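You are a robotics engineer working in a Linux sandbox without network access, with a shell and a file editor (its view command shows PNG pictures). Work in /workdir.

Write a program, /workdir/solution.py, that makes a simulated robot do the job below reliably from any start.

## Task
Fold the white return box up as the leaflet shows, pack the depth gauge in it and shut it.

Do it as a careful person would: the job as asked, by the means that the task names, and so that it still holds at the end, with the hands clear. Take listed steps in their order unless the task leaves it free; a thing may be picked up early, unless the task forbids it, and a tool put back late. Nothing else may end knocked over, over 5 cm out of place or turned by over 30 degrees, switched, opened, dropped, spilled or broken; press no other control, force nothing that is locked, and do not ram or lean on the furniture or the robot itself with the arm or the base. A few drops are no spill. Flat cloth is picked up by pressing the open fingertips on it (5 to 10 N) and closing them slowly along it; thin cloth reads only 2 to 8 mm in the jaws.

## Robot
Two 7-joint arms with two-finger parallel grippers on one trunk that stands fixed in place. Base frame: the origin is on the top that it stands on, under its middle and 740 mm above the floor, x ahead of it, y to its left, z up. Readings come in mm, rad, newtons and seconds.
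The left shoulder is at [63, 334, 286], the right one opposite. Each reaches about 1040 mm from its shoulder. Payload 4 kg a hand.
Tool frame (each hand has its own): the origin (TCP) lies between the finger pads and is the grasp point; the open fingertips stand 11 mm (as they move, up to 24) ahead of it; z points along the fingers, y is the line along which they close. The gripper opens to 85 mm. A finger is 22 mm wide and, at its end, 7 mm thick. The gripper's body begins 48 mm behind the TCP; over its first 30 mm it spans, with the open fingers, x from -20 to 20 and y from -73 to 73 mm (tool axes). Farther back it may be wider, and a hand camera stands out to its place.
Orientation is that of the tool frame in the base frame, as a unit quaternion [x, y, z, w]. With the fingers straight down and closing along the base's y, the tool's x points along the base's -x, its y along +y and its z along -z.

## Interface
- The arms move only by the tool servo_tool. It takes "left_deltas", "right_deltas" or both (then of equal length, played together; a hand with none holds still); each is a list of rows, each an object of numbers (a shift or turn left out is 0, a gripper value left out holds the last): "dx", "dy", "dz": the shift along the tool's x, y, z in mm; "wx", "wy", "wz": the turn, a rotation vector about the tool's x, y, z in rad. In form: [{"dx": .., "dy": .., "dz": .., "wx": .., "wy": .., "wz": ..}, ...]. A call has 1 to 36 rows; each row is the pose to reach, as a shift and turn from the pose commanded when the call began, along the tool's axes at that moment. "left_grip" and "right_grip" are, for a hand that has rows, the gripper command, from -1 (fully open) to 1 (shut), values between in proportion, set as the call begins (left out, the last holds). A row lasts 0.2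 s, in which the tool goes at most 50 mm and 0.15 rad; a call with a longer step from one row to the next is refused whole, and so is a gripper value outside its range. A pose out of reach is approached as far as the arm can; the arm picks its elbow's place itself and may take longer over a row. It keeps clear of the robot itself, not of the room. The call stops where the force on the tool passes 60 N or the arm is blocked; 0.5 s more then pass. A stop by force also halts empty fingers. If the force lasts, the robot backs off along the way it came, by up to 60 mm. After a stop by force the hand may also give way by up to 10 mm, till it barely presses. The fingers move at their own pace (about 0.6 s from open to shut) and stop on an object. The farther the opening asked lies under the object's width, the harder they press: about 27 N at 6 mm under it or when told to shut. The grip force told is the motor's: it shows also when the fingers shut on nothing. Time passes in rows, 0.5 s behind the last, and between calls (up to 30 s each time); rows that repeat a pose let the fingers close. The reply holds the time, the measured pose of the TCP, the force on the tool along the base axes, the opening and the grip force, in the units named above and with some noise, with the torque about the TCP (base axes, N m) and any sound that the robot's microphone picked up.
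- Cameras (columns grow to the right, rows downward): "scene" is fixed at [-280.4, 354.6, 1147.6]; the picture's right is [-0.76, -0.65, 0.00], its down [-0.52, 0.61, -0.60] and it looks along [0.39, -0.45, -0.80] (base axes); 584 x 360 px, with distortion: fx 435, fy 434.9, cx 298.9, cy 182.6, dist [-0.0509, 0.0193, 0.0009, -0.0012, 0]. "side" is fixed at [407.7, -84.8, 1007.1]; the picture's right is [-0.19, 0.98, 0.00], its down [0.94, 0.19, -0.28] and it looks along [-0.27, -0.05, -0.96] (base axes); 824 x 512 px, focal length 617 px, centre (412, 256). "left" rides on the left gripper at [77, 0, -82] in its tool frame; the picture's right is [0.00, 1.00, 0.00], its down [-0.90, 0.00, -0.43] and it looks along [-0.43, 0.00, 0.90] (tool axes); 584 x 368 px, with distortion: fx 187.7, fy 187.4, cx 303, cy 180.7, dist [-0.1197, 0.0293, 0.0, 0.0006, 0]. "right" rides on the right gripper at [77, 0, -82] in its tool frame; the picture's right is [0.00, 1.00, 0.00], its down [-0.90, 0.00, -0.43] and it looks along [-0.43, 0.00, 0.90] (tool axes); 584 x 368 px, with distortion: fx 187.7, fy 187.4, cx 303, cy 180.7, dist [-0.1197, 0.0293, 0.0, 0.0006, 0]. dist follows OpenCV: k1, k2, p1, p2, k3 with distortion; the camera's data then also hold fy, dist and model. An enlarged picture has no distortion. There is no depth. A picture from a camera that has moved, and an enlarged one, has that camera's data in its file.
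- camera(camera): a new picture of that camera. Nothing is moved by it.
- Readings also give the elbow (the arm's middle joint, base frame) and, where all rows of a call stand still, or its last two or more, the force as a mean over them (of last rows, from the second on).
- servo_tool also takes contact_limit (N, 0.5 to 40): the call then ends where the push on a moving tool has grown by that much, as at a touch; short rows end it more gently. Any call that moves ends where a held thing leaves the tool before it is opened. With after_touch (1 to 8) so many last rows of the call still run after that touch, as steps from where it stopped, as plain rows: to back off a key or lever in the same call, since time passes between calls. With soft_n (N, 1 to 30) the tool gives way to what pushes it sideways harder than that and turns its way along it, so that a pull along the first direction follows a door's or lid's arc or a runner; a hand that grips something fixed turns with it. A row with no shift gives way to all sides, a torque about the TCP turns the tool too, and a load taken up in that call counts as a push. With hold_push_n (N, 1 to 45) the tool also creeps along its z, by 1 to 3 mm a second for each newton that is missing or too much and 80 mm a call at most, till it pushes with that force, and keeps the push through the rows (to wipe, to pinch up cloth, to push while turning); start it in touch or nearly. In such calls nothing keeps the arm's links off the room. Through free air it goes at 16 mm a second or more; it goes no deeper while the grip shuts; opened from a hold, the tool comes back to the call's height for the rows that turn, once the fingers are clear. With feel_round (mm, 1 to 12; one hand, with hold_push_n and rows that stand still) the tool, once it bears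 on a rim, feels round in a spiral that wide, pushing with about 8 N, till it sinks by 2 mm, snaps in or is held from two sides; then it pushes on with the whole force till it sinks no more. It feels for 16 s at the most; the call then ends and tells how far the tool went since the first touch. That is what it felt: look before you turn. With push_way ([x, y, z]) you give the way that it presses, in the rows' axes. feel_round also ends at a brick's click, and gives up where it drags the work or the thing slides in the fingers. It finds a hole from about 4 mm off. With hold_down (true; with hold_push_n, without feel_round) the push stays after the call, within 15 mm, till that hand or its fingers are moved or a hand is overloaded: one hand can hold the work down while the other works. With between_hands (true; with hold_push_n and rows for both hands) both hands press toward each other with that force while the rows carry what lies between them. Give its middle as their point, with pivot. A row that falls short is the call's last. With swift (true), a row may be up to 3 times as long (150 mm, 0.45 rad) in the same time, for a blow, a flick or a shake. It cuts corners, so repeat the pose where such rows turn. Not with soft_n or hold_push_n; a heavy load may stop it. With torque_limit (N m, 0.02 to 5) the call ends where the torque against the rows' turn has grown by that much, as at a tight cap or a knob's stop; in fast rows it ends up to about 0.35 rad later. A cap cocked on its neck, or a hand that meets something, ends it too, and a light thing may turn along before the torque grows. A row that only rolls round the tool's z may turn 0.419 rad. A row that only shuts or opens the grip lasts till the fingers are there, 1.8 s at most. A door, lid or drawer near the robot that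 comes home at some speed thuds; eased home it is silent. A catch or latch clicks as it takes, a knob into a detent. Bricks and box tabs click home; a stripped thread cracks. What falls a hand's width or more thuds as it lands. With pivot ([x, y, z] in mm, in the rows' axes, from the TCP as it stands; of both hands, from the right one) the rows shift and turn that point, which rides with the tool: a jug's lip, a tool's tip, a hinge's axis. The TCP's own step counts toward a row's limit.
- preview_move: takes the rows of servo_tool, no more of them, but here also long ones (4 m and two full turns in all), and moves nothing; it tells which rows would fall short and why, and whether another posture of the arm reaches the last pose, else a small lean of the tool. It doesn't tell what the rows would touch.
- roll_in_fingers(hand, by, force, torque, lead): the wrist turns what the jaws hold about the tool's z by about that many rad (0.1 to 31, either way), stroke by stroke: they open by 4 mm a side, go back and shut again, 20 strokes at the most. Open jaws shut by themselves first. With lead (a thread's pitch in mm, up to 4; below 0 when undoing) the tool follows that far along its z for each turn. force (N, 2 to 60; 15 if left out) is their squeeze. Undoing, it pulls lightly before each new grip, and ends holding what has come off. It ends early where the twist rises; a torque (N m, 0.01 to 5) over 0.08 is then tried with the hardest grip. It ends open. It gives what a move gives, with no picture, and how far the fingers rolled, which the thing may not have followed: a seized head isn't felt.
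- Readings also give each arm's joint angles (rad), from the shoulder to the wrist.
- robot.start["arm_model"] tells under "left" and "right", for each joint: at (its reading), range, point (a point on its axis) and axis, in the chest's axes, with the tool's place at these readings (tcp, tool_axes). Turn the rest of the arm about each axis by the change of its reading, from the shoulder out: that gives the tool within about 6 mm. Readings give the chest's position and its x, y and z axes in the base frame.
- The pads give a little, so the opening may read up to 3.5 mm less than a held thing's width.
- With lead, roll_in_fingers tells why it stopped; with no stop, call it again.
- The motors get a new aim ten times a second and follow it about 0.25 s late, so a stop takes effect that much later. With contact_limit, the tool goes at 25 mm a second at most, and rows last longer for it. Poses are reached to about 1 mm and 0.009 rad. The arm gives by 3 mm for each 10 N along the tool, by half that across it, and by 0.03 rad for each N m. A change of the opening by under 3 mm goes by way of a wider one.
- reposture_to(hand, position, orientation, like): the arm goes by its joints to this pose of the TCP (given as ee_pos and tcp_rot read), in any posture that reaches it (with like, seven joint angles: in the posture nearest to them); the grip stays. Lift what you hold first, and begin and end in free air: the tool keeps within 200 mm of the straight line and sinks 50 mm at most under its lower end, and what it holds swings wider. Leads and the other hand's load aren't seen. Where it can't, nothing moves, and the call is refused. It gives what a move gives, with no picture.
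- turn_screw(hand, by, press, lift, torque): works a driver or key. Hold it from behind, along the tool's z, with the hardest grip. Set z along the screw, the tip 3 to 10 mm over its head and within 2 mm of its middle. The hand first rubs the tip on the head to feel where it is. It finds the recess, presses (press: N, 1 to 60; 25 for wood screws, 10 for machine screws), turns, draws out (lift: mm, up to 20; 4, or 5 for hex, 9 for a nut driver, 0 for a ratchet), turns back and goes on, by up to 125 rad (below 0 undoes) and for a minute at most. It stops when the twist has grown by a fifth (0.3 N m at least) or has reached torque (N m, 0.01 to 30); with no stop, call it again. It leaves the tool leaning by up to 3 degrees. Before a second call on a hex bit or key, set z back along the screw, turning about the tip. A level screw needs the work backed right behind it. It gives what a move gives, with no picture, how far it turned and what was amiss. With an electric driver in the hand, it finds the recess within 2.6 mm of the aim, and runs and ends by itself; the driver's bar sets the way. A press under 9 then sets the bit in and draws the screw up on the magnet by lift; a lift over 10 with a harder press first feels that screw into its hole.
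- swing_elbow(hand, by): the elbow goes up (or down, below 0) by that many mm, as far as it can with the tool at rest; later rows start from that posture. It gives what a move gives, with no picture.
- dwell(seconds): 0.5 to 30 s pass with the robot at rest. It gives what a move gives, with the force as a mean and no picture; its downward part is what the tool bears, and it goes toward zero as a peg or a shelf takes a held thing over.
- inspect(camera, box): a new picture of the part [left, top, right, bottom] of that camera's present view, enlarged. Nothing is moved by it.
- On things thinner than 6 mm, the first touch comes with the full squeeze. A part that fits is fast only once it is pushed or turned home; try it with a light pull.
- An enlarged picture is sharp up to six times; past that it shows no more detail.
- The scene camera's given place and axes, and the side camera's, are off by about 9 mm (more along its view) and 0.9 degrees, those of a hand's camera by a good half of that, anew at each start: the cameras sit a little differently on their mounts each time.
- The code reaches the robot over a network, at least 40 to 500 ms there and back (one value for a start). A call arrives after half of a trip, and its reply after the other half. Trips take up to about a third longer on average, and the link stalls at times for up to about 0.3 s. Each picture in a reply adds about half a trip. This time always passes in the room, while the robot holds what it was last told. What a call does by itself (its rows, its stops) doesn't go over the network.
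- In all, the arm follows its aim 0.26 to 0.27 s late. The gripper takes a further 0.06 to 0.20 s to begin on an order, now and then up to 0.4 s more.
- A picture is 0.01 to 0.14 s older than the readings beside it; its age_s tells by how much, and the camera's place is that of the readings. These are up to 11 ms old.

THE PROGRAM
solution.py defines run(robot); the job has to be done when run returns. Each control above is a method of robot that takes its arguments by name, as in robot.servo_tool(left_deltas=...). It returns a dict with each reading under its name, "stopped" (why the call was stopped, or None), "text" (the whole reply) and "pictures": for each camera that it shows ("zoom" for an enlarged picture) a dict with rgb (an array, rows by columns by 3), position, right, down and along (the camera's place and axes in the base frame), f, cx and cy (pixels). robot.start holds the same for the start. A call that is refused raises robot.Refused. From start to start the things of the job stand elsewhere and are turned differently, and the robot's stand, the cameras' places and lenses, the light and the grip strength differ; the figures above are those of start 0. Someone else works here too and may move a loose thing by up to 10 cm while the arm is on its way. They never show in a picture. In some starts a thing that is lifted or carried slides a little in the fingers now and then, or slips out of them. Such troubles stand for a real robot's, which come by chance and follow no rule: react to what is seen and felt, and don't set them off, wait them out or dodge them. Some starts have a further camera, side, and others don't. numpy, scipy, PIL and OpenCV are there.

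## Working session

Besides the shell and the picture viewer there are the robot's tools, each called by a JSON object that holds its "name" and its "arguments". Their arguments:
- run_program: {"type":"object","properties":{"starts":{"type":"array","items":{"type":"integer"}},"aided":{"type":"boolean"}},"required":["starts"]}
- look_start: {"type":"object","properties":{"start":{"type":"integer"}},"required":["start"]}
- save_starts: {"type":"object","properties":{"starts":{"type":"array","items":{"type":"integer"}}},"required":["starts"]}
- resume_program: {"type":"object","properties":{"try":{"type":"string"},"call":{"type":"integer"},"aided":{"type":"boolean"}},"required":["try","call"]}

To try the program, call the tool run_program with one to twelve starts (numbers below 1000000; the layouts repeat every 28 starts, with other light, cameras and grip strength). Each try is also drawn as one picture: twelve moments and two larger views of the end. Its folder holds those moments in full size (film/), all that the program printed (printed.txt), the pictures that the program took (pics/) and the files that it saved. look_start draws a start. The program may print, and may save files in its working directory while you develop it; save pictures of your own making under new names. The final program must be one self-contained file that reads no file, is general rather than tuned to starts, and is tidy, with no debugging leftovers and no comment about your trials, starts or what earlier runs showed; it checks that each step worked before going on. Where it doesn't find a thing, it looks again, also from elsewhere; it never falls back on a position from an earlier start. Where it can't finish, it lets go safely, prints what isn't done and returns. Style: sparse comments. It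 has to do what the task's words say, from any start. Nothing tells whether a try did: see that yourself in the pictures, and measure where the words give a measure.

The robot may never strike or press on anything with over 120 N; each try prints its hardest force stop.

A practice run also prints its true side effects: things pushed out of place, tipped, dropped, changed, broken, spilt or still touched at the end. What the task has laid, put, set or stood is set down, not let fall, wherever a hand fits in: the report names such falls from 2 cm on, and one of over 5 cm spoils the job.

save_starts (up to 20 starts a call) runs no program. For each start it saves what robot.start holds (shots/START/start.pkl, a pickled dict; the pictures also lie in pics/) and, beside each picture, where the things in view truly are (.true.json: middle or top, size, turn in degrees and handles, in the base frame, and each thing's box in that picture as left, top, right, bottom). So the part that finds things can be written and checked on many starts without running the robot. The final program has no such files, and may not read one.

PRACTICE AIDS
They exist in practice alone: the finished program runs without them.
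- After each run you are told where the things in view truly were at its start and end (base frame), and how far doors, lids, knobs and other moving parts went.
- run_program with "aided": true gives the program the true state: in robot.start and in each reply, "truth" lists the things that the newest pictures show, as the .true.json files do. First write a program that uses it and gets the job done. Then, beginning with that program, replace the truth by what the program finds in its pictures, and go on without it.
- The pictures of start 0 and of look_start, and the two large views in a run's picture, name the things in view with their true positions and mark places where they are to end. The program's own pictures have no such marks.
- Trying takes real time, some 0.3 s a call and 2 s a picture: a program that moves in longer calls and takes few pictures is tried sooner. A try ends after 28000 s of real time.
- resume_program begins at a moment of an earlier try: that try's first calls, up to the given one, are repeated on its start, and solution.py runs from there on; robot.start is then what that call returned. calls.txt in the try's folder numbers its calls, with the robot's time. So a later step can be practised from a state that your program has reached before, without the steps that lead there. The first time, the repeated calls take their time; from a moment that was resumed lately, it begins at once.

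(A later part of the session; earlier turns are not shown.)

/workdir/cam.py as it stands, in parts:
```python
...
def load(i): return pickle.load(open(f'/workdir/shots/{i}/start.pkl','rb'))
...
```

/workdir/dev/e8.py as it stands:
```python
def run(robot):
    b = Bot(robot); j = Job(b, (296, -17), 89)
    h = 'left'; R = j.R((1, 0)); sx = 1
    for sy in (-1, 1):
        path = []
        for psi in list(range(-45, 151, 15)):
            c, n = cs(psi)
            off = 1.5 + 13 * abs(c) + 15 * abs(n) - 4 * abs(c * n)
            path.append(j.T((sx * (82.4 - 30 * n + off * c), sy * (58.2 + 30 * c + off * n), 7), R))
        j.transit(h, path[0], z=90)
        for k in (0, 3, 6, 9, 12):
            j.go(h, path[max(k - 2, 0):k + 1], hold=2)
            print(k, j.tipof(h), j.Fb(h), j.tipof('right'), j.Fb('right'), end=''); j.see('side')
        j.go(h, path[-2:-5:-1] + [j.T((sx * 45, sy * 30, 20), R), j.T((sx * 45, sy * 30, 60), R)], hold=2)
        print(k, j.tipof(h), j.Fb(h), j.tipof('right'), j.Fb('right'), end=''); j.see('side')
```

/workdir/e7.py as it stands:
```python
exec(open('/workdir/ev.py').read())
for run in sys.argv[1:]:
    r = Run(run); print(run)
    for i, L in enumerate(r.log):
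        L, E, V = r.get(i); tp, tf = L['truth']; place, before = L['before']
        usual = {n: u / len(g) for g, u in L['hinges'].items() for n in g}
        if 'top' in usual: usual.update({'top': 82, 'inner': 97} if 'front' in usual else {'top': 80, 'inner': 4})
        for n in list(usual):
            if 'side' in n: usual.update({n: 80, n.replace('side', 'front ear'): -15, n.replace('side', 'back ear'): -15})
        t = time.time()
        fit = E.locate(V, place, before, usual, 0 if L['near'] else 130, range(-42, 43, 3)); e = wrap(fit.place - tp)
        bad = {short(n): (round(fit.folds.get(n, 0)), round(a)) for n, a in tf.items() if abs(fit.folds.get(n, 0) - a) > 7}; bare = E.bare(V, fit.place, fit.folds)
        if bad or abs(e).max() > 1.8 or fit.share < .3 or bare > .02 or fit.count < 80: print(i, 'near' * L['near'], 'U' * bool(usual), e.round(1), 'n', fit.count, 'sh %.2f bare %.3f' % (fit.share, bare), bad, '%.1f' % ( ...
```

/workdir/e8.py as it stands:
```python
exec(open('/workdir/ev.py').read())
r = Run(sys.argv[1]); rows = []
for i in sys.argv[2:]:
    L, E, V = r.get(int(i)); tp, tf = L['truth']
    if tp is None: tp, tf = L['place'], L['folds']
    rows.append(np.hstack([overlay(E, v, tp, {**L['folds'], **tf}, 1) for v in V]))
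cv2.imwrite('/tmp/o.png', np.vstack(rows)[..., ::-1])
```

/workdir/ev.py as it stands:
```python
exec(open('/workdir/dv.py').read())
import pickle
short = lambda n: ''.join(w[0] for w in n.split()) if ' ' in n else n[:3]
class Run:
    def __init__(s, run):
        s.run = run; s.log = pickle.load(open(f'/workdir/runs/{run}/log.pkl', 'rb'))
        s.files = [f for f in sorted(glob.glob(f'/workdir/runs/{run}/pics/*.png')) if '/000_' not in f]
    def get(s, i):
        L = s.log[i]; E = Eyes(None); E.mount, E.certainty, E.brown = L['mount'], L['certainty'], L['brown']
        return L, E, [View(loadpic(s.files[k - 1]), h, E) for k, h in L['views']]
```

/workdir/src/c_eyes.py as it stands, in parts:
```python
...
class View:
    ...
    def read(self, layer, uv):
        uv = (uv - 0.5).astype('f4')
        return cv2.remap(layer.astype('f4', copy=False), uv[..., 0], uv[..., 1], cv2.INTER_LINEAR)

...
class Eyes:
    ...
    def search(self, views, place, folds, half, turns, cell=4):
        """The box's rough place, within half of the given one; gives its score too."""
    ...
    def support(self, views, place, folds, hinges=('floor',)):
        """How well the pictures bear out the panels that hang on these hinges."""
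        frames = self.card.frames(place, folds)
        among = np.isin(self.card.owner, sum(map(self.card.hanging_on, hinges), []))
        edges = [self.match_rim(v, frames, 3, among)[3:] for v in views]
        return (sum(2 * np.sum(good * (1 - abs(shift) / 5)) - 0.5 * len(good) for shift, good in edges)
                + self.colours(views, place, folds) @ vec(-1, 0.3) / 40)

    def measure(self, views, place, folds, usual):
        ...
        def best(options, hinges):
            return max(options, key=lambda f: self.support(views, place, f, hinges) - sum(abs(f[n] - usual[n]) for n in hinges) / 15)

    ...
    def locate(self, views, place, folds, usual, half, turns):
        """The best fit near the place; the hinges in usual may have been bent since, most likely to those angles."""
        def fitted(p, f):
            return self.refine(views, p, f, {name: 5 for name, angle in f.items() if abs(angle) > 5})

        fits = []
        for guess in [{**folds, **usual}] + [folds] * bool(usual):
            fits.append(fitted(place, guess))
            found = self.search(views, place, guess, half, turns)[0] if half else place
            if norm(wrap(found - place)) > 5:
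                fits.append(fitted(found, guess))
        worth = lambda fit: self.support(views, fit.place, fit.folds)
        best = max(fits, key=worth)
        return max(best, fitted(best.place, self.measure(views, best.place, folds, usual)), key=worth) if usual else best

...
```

View /tmp/o.png

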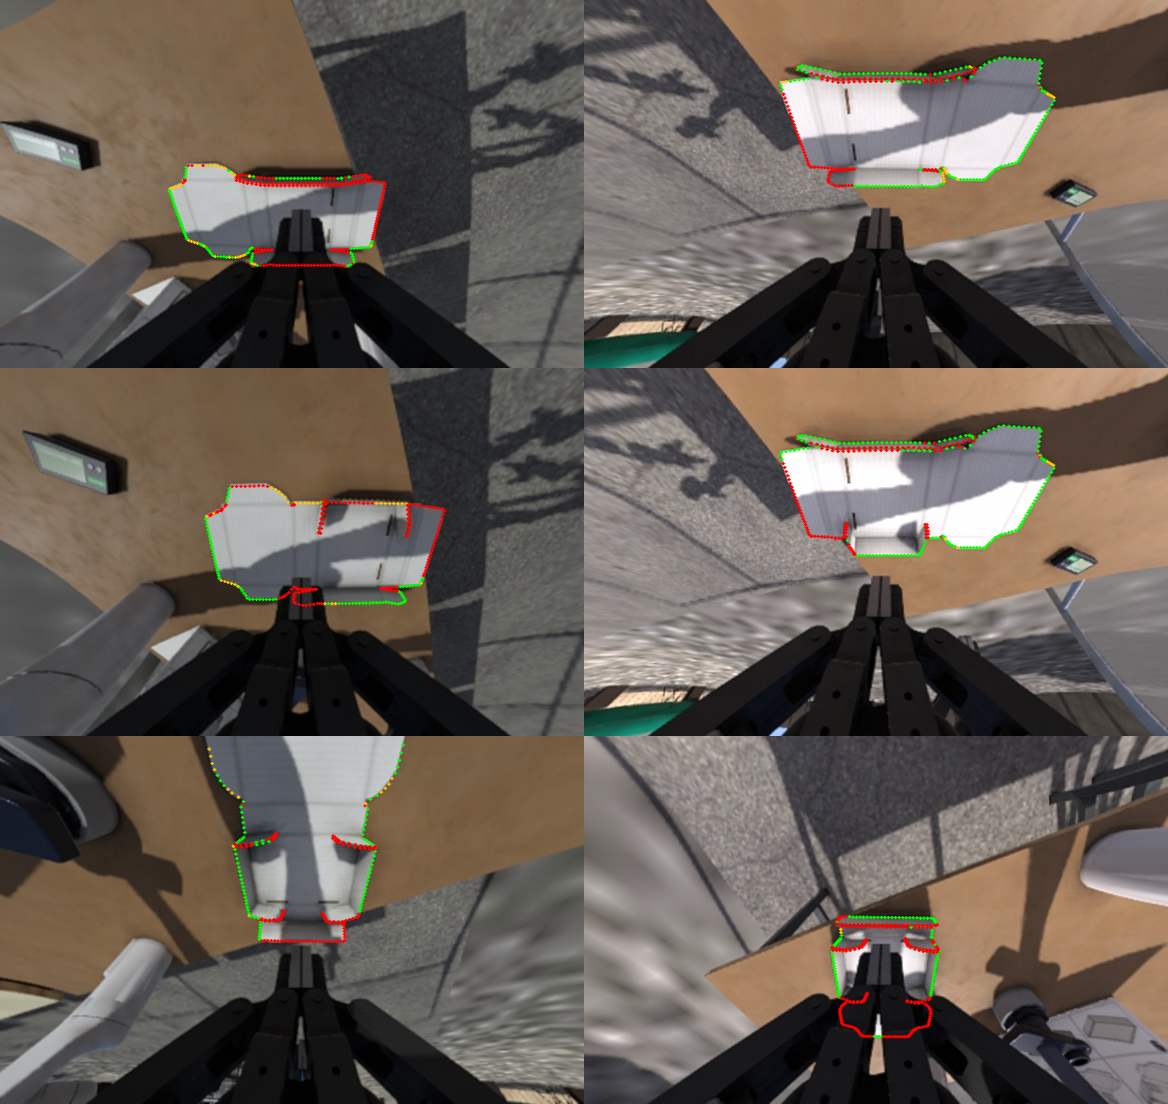

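```bash
cd /workdir; sed -i 's|- 0.5 \* len(good) for shift|- 0.15 * len(good) for shift|; s|for n in hinges) / 15)|for n in hinges) / 8)|' src/c_eyes.py; python3 - <<'E'
s = open('/workdir/src/c_eyes.py').read()
s = s.replace('''            found = self.search(views, place, guess, half, turns)[0] if half else place
''', '''            found = self.search(views, place, guess, half, turns)[0]
''')
s = s.replace('''        worth = lambda fit: self.support(views, fit.place, fit.folds)
''', '''        worth = lambda fit: self.support(views, fit.place, fit.folds) - sum(abs(fit.folds.get(n, 0) - usual[n]) for n in usual) / 8
''')
open('/workdir/src/c_eyes.py', 'w').write(s)
s = open('/workdir/e7.py').read()
s = s.replace("0 if L['near'] else 130, range(-42, 43, 3)", "*((40, range(-15, 16, 3)) if L['near'] else (130, range(-42, 43, 3)))").replace("> 7}", "> 9}").replace("fit.share < .3 or bare > .02 or fit.count < 80", "fit.share < .2 or bare > .05 or fit.count < 50")
open('/workdir/e7.py', 'w').write(s)
E
(OMP_NUM_THREADS=1 python3 e7.py 051_start2 > /tmp/a.txt &  OMP_NUM_THREADS=1 python3 e7.py 051_start20 051_start24 > /tmp/b.txt; wait); cat /tmp/a.txt /tmp/b.txt | tr -d "'"
```

```text
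051_start2
50 near  [0.3 0.2 0.1] n 144 sh 0.33 bare 0.075 {} 0.8
51  U [ 1.  -0.3 -0.2] n 184 sh 0.56 bare 0.031 {rw: (61, 82), lw: (61, 82)} 4.8
53 near  [ 0.4  0.9 -0. ] n 52 sh 0.23 bare 0.221 {lid: (51, 85), fla: (68, 47)} 0.4
56 near  [-0.2  0.2  0.1] n 129 sh 0.54 bare 0.085 {fla: (53, 41)} 0.8
051_start20
21   [-0.6  2.3  0.4] n 335 sh 0.62 bare 0.002 {} 1.0
23  U [0.4 1.1 0.6] n 337 sh 0.62 bare 0.001 {inn: (27, 40)} 6.0
26  U [0.6 1.2 0.4] n 264 sh 0.51 bare 0.001 {top: (60, 50), inn: (40, 52)} 5.6
29  U [1.9 2.5 0.8] n 230 sh 0.38 bare 0.002 {lid: (0, 12), fro: (43, 24)} 6.1
30   [-1.1  2.4  0.8] n 287 sh 0.56 bare 0.004 {} 1.0
31 near  [-0.8  2.   0.7] n 181 sh 0.38 bare 0.000 {} 0.7
35  U [0.7 1.2 0.5] n 296 sh 0.75 bare 0.002 {rfe: (80, 90)} 5.0
37 near  [3.6 2.3 0.6] n 121 sh 0.29 bare 0.030 {lid: (0, 12)} 0.9
38  U [-2.   1.1  0.7] n 398 sh 0.68 bare 0.000 {} 3.1
42 near  [-10.9  -8.5  -5.1] n 51 sh 0.11 bare 0.020 {} 1.0
44   [ 0.7  1.9 -0. ] n 200 sh 0.56 bare 0.004 {} 1.2
45 near  [ 0.2 -2.6 -0.2] n 147 sh 0.44 bare 0.000 {lid: (0, 12)} 0.9
46  U [1.1 2.4 0.2] n 215 sh 0.49 bare 0.005 {} 3.7
56  U [ 0.8  0.8 -0.2] n 56 sh 0.26 bare 0.011 {lw: (64, 84), rw: (64, 84)} 5.2
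59 near  [-0.3  0.6  0.6] n 57 sh 0.22 bare 0.087 {fla: (64, 44), lid: (54, 86)} 1.1
62 near  [-0.4  0.8  0.3] n 63 sh 0.27 bare 0.027 {lid: (75, 88)} 1.0
051_start24
50   [ 10.1 -16.9  89.8] n 96 sh 0.18 bare 0.316 {ls: (107, 88)} 1.1
51   [ 9.7  6.4 -0.6] n 127 sh 0.36 bare 0.004 {fro: (68, 89), bac: (45, 24), lid: (21, 38)} 1.0
```

```bash
cd /workdir; python3 e8.py 051_start20 42 37; cp /tmp/o.png /tmp/o1.png; python3 e8.py 051_start24 50 51; python3 - <<'E'
import cv2, numpy as np, pickle
cv2.imwrite('/tmp/o.png', np.vstack([cv2.imread('/tmp/o1.png'), cv2.imread('/tmp/o.png')]))
for run, ii in (('051_start20', (41, 42)), ('051_start24', (49, 50, 51))):
  for i in ii:
    L = pickle.load(open(f'runs/{run}/log.pkl','rb'))[i]; print(run, i, L['before'][0].round(1), L['place'].round(1), L['truth'][0], {k: round(v) for k, v in L['truth'][1].items() if k in ('back','lid','front')}, L['wide'])
E
```

```text
051_start20 41 [3.982e+02 6.180e+01 3.000e-01] [3.994e+02 6.120e+01 2.000e-01] [399.  60.   0.] {'lid': 12, 'front': 89, 'back': 5} False
051_start20 42 [3.994e+02 6.120e+01 2.000e-01] [388.1  55.5  -5.1] [399.  64.   0.] {'lid': 12, 'front': 89, 'back': 5} False
051_start24 49 [379.8  39.4 -10.4] [380.3  39.5 -10.4] [380.  40. -10.] {'front': 89, 'back': 46, 'lid': 14} False
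051_start24 50 [380.3  39.5 -10.4] [380.3  39.5 -10.4] [194. -76. -64.] {'front': 89, 'back': 40, 'lid': 13} False
051_start24 51 [194. -76. -64.] [ 152.7 -241.6  -51.6] [ 143. -248.  -51.] {'front': 89, 'back': 24, 'lid': 38} False
```

View /tmp/o.png

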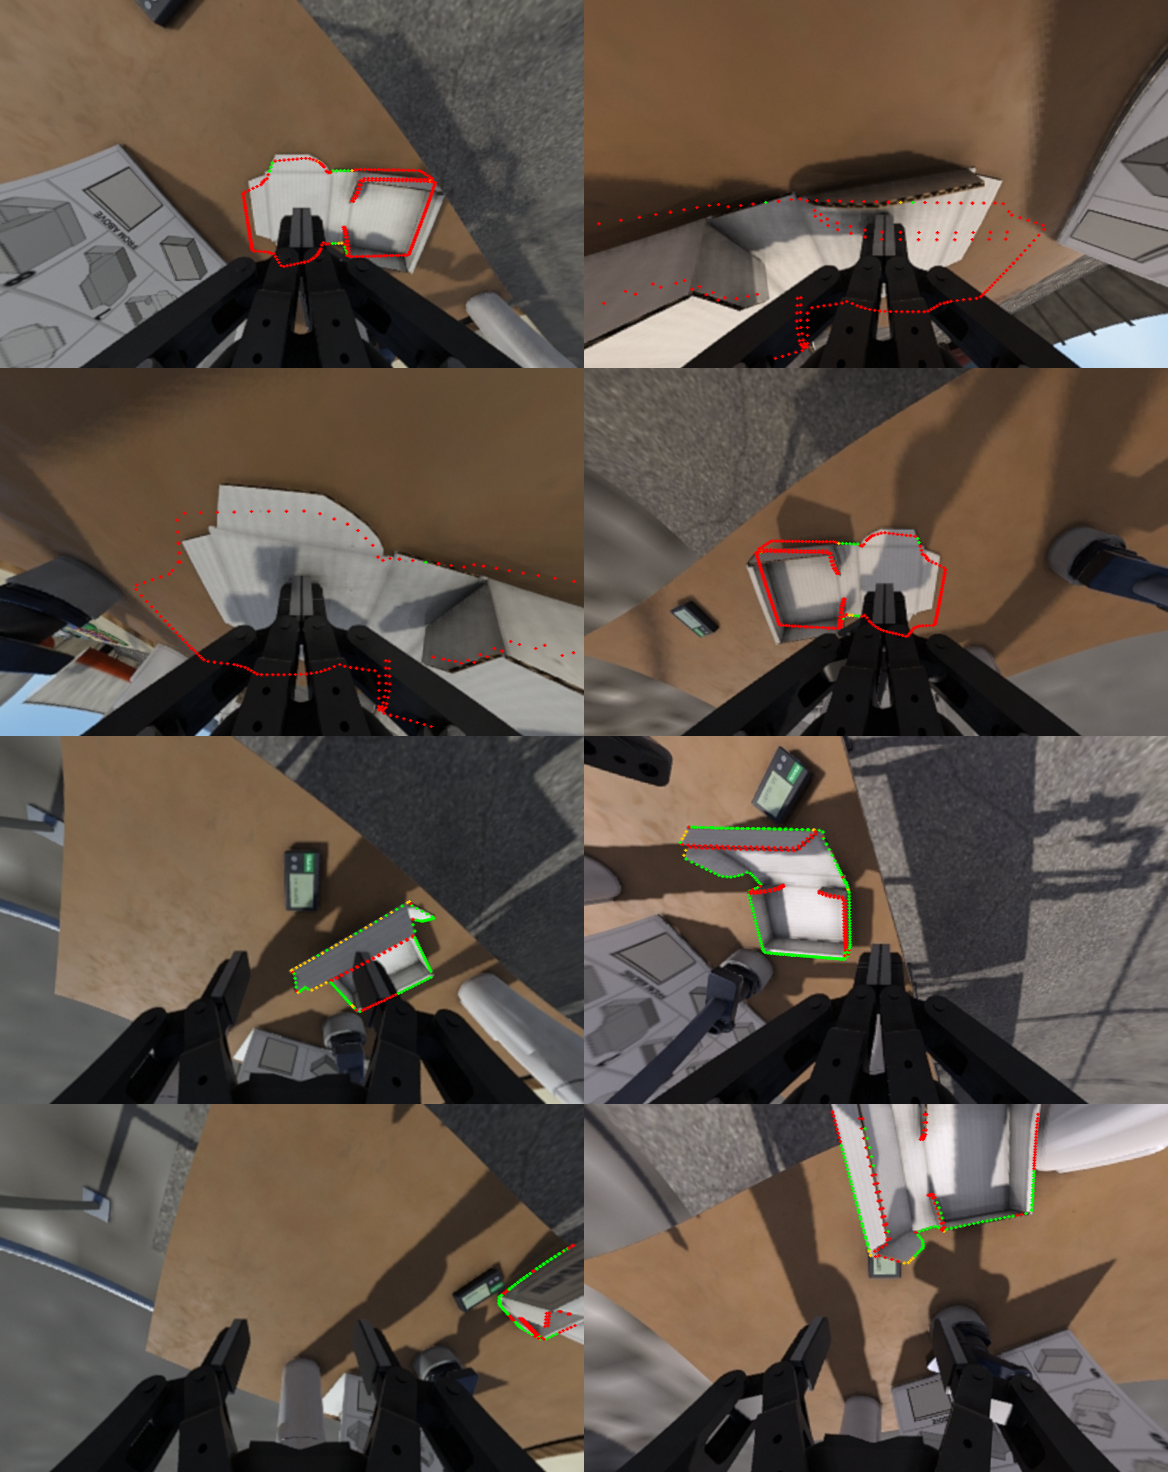

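```bash
cd /workdir; cat dev/x_roll.py; grep -n "wall top\|'top'\|def roll\|def precrease\|def crease" dev/*.py | head -30; for r in 056 057 058 059; do echo == $r; cut -c1-170 runs/${r}_start20/printed.txt | head -32; done
```

```text
LAST = 7
def trace(job, h, names, tag=''):
    v = job.eyes.look(h); tp, tf = true_state(); p, R = job.arms.pose(h); B = rot_z(tp[2]).T; o = job.arms.gap(h)
    tips = [(B @ (p + R @ vec(0, s * o / 2, finger_reach(o)) - vec(*tp[:2], 0))) for s in (-1, 1)]
    print('  ', v.index, tag, sorted([t[1:].round(1).tolist() for t in tips]), 'F', job.push(h), 'g%.0f' % job.arms.state[h + '_finger_force'], [round(tf.get(n, -99)) for n in names])
_act = RollIn.act
def act(self, job, h, way):
    go = job.go
    def go2(*a, **k):
        go(*a, **k); trace(job, h, ('front', 'top', 'inner', 'left front ear', 'right front ear', 'left side', 'right side'))
    job.go = go2
    try: _act(self, job, h, way)
    except Setback as e: print(e)
    finally: del job.go
    job.rise(); job.eyes.look(h); print(true_state())
    raise GiveUp('end')
RollIn.act = act
dev/e12.py:8:    for z in (40, 36): j.go(h, j.T((0, -57, z), R), step=4, hold=2, tag='top'); see((0, 0, 20))
dev/x_roll.py:10:        go(*a, **k); trace(job, h, ('front', 'top', 'inner', 'left front ear', 'right front ear', 'left side', 'right side'))
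== 056
INNER WALL t=471 at [402. 170. 107.] l0 room 30
   look 1   err [-0.9  1.6  0. ] {} 
   7  [[-101.5, 52.7], [-27.7, 95.6]] F [1.2 0.5 0.4] g0 [44, 63, 3, 83, 80, 77, 76]
   8  [[-100.8, 23.8], [-26.8, 66.3]] F [0.  0.  0.1] g0 [44, 63, 3, 83, 80, 77, 76]
   9  [[-65.4, 37.4], [4.8, 86.0]] F [-0.2 -2.7 -0.6] g0 [86, 60, 3, 98, 99, 77, 75]
   10  [[-65.9, 37.0], [-9.2, 76.5]] F [ 0.1 -2.2  1.1] g1 [85, 59, 3, 96, 98, 77, 76]
   11  [[-64.6, 37.0], [-22.4, 66.2]] F [-1.2 -2.2 -0.9] g1 [87, 57, 3, 97, 98, 78, 77]
   12  [[-64.4, 37.6], [-36.2, 57.1]] F [-0.1 -1.8  2. ] g2 [86, 61, 4, 95, 98, 80, 78]
   13  [[-65.3, 29.7], [-29.2, 29.6]] F [ 1.7 -0.4 12.8] g1 [90, 97, 18, 93, 94, 90, 90]
   stopped stopped in row 5 (left hand): the held thing left the tool; the commanded pose is now the measured one [array([-0.1,  1.8, 12.8]), array([-2.4, -4. , 22.7])]
inner wall: stopped in row 5 (left hand): the held thing left the tool; the commanded pose is now the measured one
   look 3   err [-0.9  1.   0.2] {inn: (57, 14), top: (56, 74), fro: (52, 52)} 
INNER WALL t=520 at [402. 172. 107.] l0 room 30
   look 4   err [-1.   1.3  0.1] {inn: (56, 14), top: (55, 74)} 
   look 5 near  err [0.3 1.2 0.1] {inn: (56, 14), top: (55, 74)} 
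   20  [[-98.9, 55.4], [-25.4, 98.3]] F [-0.6 -0.6 -0.5] g0 [51, 74, 14, 83, 80, 79, 79]
   21  [[-100.8, 25.5], [-27.2, 68.3]] F [ 0.1 -0.2 -0.5] g0 [51, 74, 14, 83, 80, 79, 79]
   22  [[-63.7, 36.0], [6.6, 84.0]] F [-0.9 -2.9 -0.2] g1 [86, 62, 13, 99, 101, 78, 77]
   23  [[-64.0, 35.4], [-7.3, 74.7]] F [-0.4 -2.2 -1.5] g1 [86, 60, 13, 98, 99, 79, 78]
   24  [[-63.5, 35.6], [-21.3, 64.6]] F [-0.5 -2.3 -0.4] g2 [87, 59, 13, 97, 99, 79, 78]
   25  [[-63.7, 35.6], [-35.1, 55.2]] F [ 1.  -2.3 -0.3] g1 [87, 58, 13, 94, 94, 80, 79]
   26  [[-62.5, 25.7], [-28.2, 25.7]] F [ 0.2 -0.5  2.7] g0 [90, 97, 22, 93, 94, 90, 90]
   stopped stopped in row 5 (left hand): the held thing left the tool; the commanded pose is now the measured one [array([0.4, 0.3, 2.7]), array([-2.4, -2.9, 22.9])]
inner wall: stopped in row 5 (left hand): the held thing left the tool; the commanded pose is now the measured one
   look 6   err [-0.8  0.9  0.3] {inn: (40, 16), top: (53, 74), fro: (53, 52)} 
INNER WALL t=572 at [404. 175. 107.] l0 room 30
   look 7   err [-1.8  0.9  0.4] {inn: (34, 16), top: (59, 74)} 
   look 8 near  err [0.1 1.3 0.3] {inn: (33, 16), top: (59, 74)} 
   33  [[-98.7, 54.4], [-24.7, 97.4]] F [-0.4 -0.1  0.5] g0 [52, 74, 16, 83, 80, 79, 79]
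   34  [[-100.2, 25.1], [-26.1, 67.9]] F [ 0.1 -0.3 -0.3] g0 [52, 74, 16, 83, 80, 79, 79]
   35  [[-65.4, 37.5], [4.9, 86.0]] F [-0.1 -2.6 -0.8] g0 [85, 61, 14, 97, 99, 79, 78]
   36  [[-64.4, 36.9], [-7.9, 76.1]] F [ 2.2 -1.6  0.3] g2 [87, 58, 14, 95, 98, 79, 79]
== 057
INNER WALL t=471 at [402. 170. 107.] l0 room 30
   look 1   err [-1.   1.6  0. ] {} 
   look 2 near  err [-0.4  1.8  0.2] {} 
   7  [[-99.3, 52.3], [-25.6, 95.2]] F [ 0.1 -0.3 -0.4] g0 [44, 63, 3, 82, 80, 77, 76]
   8  [[-99.1, 23.7], [-25.2, 66.3]] F [-0.1 -0.3 -0.3] g0 [44, 63, 3, 82, 80, 77, 76]
   9  [[-63.9, 37.1], [6.2, 85.9]] F [-0.3 -3.4 -0.4] g0 [86, 60, 3, 98, 100, 77, 75]
   10  [[-63.2, 36.0], [-7.0, 75.6]] F [ 0.2 -2.7 -0.8] g1 [88, 59, 3, 100, 102, 77, 76]
   11  [[-63.3, 36.8], [-21.3, 66.2]] F [-1.  -2.8 -1.5] g1 [87, 58, 3, 98, 100, 78, 76]
   12  [[-63.4, 36.8], [-35.3, 56.4]] F [-0.1 -2.2 -0.3] g2 [87, 62, 4, 99, 101, 79, 78]
   13  [[-63.1, 31.2], [-27.0, 31.3]] F [ 2.1  1.  13.7] g4 [91, 84, 26, 105, 106, 92, 92]
   stopped stopped in row 5 (left hand): the held thing left the tool; the commanded pose is now the measured one [array([-1.6,  1.7, 13.7]), array([-2.3, -4. , 22.5])]
   stopped stopped in row 2 (left hand): the held thing left the tool; the commanded pose is now the measured one [array([2.3, 1.3, 5.8]), array([-2.5, -3.8, 23.1])]
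   14  [[-63.1, 20.8], [-34.7, 20.7]] F [ 0.5 -0.1  5.1] g0 [90, 99, 36, 90, 106, 90, 90]
   15  [[-63.3, 19.4], [-42.5, 19.3]] F [0.8 0.6 6.3] g5 [90, 99, 52, 90, 106, 90, 90]
   16  [[-63.9, 19.1], [-45.1, 19.0]] F [-0.1  1.6  3.8] g14 [89, 98, 57, 90, 106, 90, 90]
   17  [[-63.4, 19.0], [-45.7, 19.2]] F [-0.5  1.5  3.8] g28 [88, 96, 61, 89, 106, 90, 90]
   18  [[-63.4, 9.4], [-40.2, 9.4]] F [-0.8  0.2  6.2] g3 [88, 98, 58, 89, 89, 90, 90]
   19  [[-63.2, 9.3], [-43.3, 9.5]] F [-0.9  1.3  6.1] g23 [88, 88, 74, 89, 89, 89, 89]
   20  [[-65.4, 7.4], [-29.4, 7.5]] F [-0.2  0.2  0.1] g0 [86, 86, 50, 89, 89, 89, 89]
(array([416., 176., 107.]), {'inner': 72.4, 'top': 51.8, 'right back ear': 80.4, 'left back ear': 76.4, 'front': 17.8, 'left front ear': 77.8, 'right front ear': 78.4, 'b
Stopped: end. Not done: inner wall, crease of the left wing, crease of the right wing, crease of the flap, lid off the table, back wall, depth gauge, lid shut.
real 202 cpu 10
== 058
INNER WALL t=471 at [402. 170. 107.] l0 room 30
   look 1   err [-1.   1.7  0.1] {} 
   7  [[-100.6, 53.2], [-26.9, 96.1]] F [-0.4 -0.6  0.3] g0 [44, 63, 3, 83, 80, 77, 76]
   8  [[-100.5, 24.1], [-26.7, 66.9]] F [-0.1 -0.5 -0.2] g0 [44, 63, 3, 83, 80, 77, 76]
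   9  [[-64.6, 37.0], [5.6, 85.4]] F [-1.  -3.2 -0.3] g0 [86, 60, 3, 98, 99, 77, 75]
   10  [[-64.7, 35.9], [-7.8, 75.0]] F [-0.4 -2.2 -0.7] g1 [86, 59, 3, 98, 100, 77, 75]
   11  [[-63.8, 36.6], [-21.6, 65.8]] F [-1.7 -2.7 -1. ] g1 [87, 58, 3, 98, 100, 77, 76]
   12  [[-64.3, 36.9], [-35.6, 56.8]] F [ 0.  -1.3  1.4] g0 [87, 62, 4, 99, 100, 79, 78]
   13  [[-67.9, 36.6], [-32.9, 28.9]] F [ 1.  -4.6 12.4] g4 [85, 90, 32, 89, 95, 89, 92]
   stopped stopped in row 5 (left hand): the held thing left the tool; the commanded pose is now the measured one [array([ 4.1,  2.4, 12.4]), array([-4.4, -5.5, 22.6])]
   stopped stopped in row 2 (left hand): the held thing left the tool; the commanded pose is now the measured one [array([0.8, 0.6, 7.4]), array([-3.1, -4.6, 22.5])]
   14  [[-66.7, 27.0], [-36.7, 20.5]] F [-2.1  1.   5.8] g1 [90, 99, 38, 90, 90, 90, 90]
   stopped stopped in row 5 (left hand): the held thing left the tool; the commanded pose is now the measured one [array([-0.3, -2.3,  5.8]), array([0.4, 0.1, 0.2])]
   15  [[-67.4, 20.7], [-40.0, 14.8]] F [-0.2 -0.   5.4] g1 [90, 98, 51, 90, 90, 90, 90]
   16  [[-65.9, 21.8], [-42.8, 17.1]] F [0.3 0.2 4. ] g24 [91, 94, 61, 90, 90, 90, 90]
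   17  [[-77.9, 21.9], [-17.9, 15.6]] F [-0.1 -0.4 -0.3] g0 [68, 72, 30, 85, 85, 82, 82]
   stopped stopped in row 4 (right hand): the force on the tool passed its limit at 79 N (the readings are from after the [array([ 0.4, -0. , -0.3]), array([-0.4, -0.2,  
   stopped stopped in row 4 (right hand): the force on the tool passed its limit at 80 N (the readings are from after the [array([ 2.3,  1.5, -2.1]), array([-1.8, -1.7,  
(array([393., 170., 107.]), {'inner': 30.1, 'top': 71.1, 'right back ear': 80.8, 'left back ear': 76.8, 'front': 51.9, 'left front ear': 82.7, 'right front ear': 80.1, 'b
Stopped: end. Not done: inner wall, crease of the left wing, crease of the right wing, crease of the flap, lid off the table, back wall, depth gauge, lid shut.
real 189 cpu 9
== 059
INNER WALL t=471 at [402. 170. 107.] l0 room 30
   look 2 near  err [-1.   2.   0.2] {} 
   7  [[-100.2, 53.2], [-26.3, 95.9]] F [ 0.2 -0.3 -0.3] g0 [44, 63, 3, 83, 80, 77, 76]
   8  [[-100.1, 23.9], [-26.0, 66.3]] F [-0.1  0.   0.1] g0 [44, 63, 3, 83, 80, 77, 76]
   9  [[-64.2, 37.0], [5.7, 85.8]] F [-1.2 -2.7 -0.6] g0 [85, 60, 3, 97, 99, 77, 75]
   10  [[-64.0, 36.1], [-7.2, 75.5]] F [ 0.  -3.  -1.5] g1 [87, 58, 3, 98, 100, 77, 76]
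   11  [[-63.0, 36.8], [-21.0, 66.2]] F [-0.7 -2.9 -1.2] g1 [88, 58, 3, 99, 101, 78, 76]
   12  [[-64.1, 37.2], [-35.7, 57.0]] F [ 0.2 -2.1  2. ] g1 [87, 62, 4, 98, 99, 79, 78]
   13  [[-64.0, 32.5], [-29.1, 27.5]] F [ 0.9 -0.7  7.5] g0 [91, 98, 18, 95, 93, 92, 91]
   stopped stopped in row 5 (left hand): the held thing left the tool; the commanded pose is now the measured one [array([0.4, 1.1, 7.5]), array([-3. , -3. , 23.5])]
   stopped stopped in row 5 (left hand): the held thing left the tool; the commanded pose is now the measured one [array([-0.8, -0.5,  3.4]), array([-0.6, -1.4,  2.2])]
   14  [[-66.4, 12.3], [-34.8, 7.6]] F [ 0.2 -0.1  5.7] g2 [91, 99, 49, 90, 90, 91, 91]
   15  [[-65.9, 13.0], [-54.0, 11.4]] F [-1.  -3.   6.1] g28 [91, 71, 109, 90, 90, 91, 91]
   heard click, click
   16  [[-71.9, 13.8], [-11.9, 9.1]] F [ 0.2  0.4 -0.2] g0 [89, 83, 96, 90, 90, 91, 91]
   17  [[-97.5, 79.7], [-38.3, 90.0]] F [-0.9  0.6 -0.1] g0 [89, 83, 96, 90, 90, 91, 91]
(array([405., 171., 107.]), {'inner': 96.2, 'top': 82.7, 'right back ear': 80.9, 'left back ear': 76.9, 'front': 89.3, 'left front ear': 89.5, 'right front ear': 89.5, 'b
Stopped: end. Not done: inner wall, crease of the left wing, crease of the right wing, crease of the flap, lid off the table, back wall, depth gauge, lid shut.
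real 163 cpu 8
```

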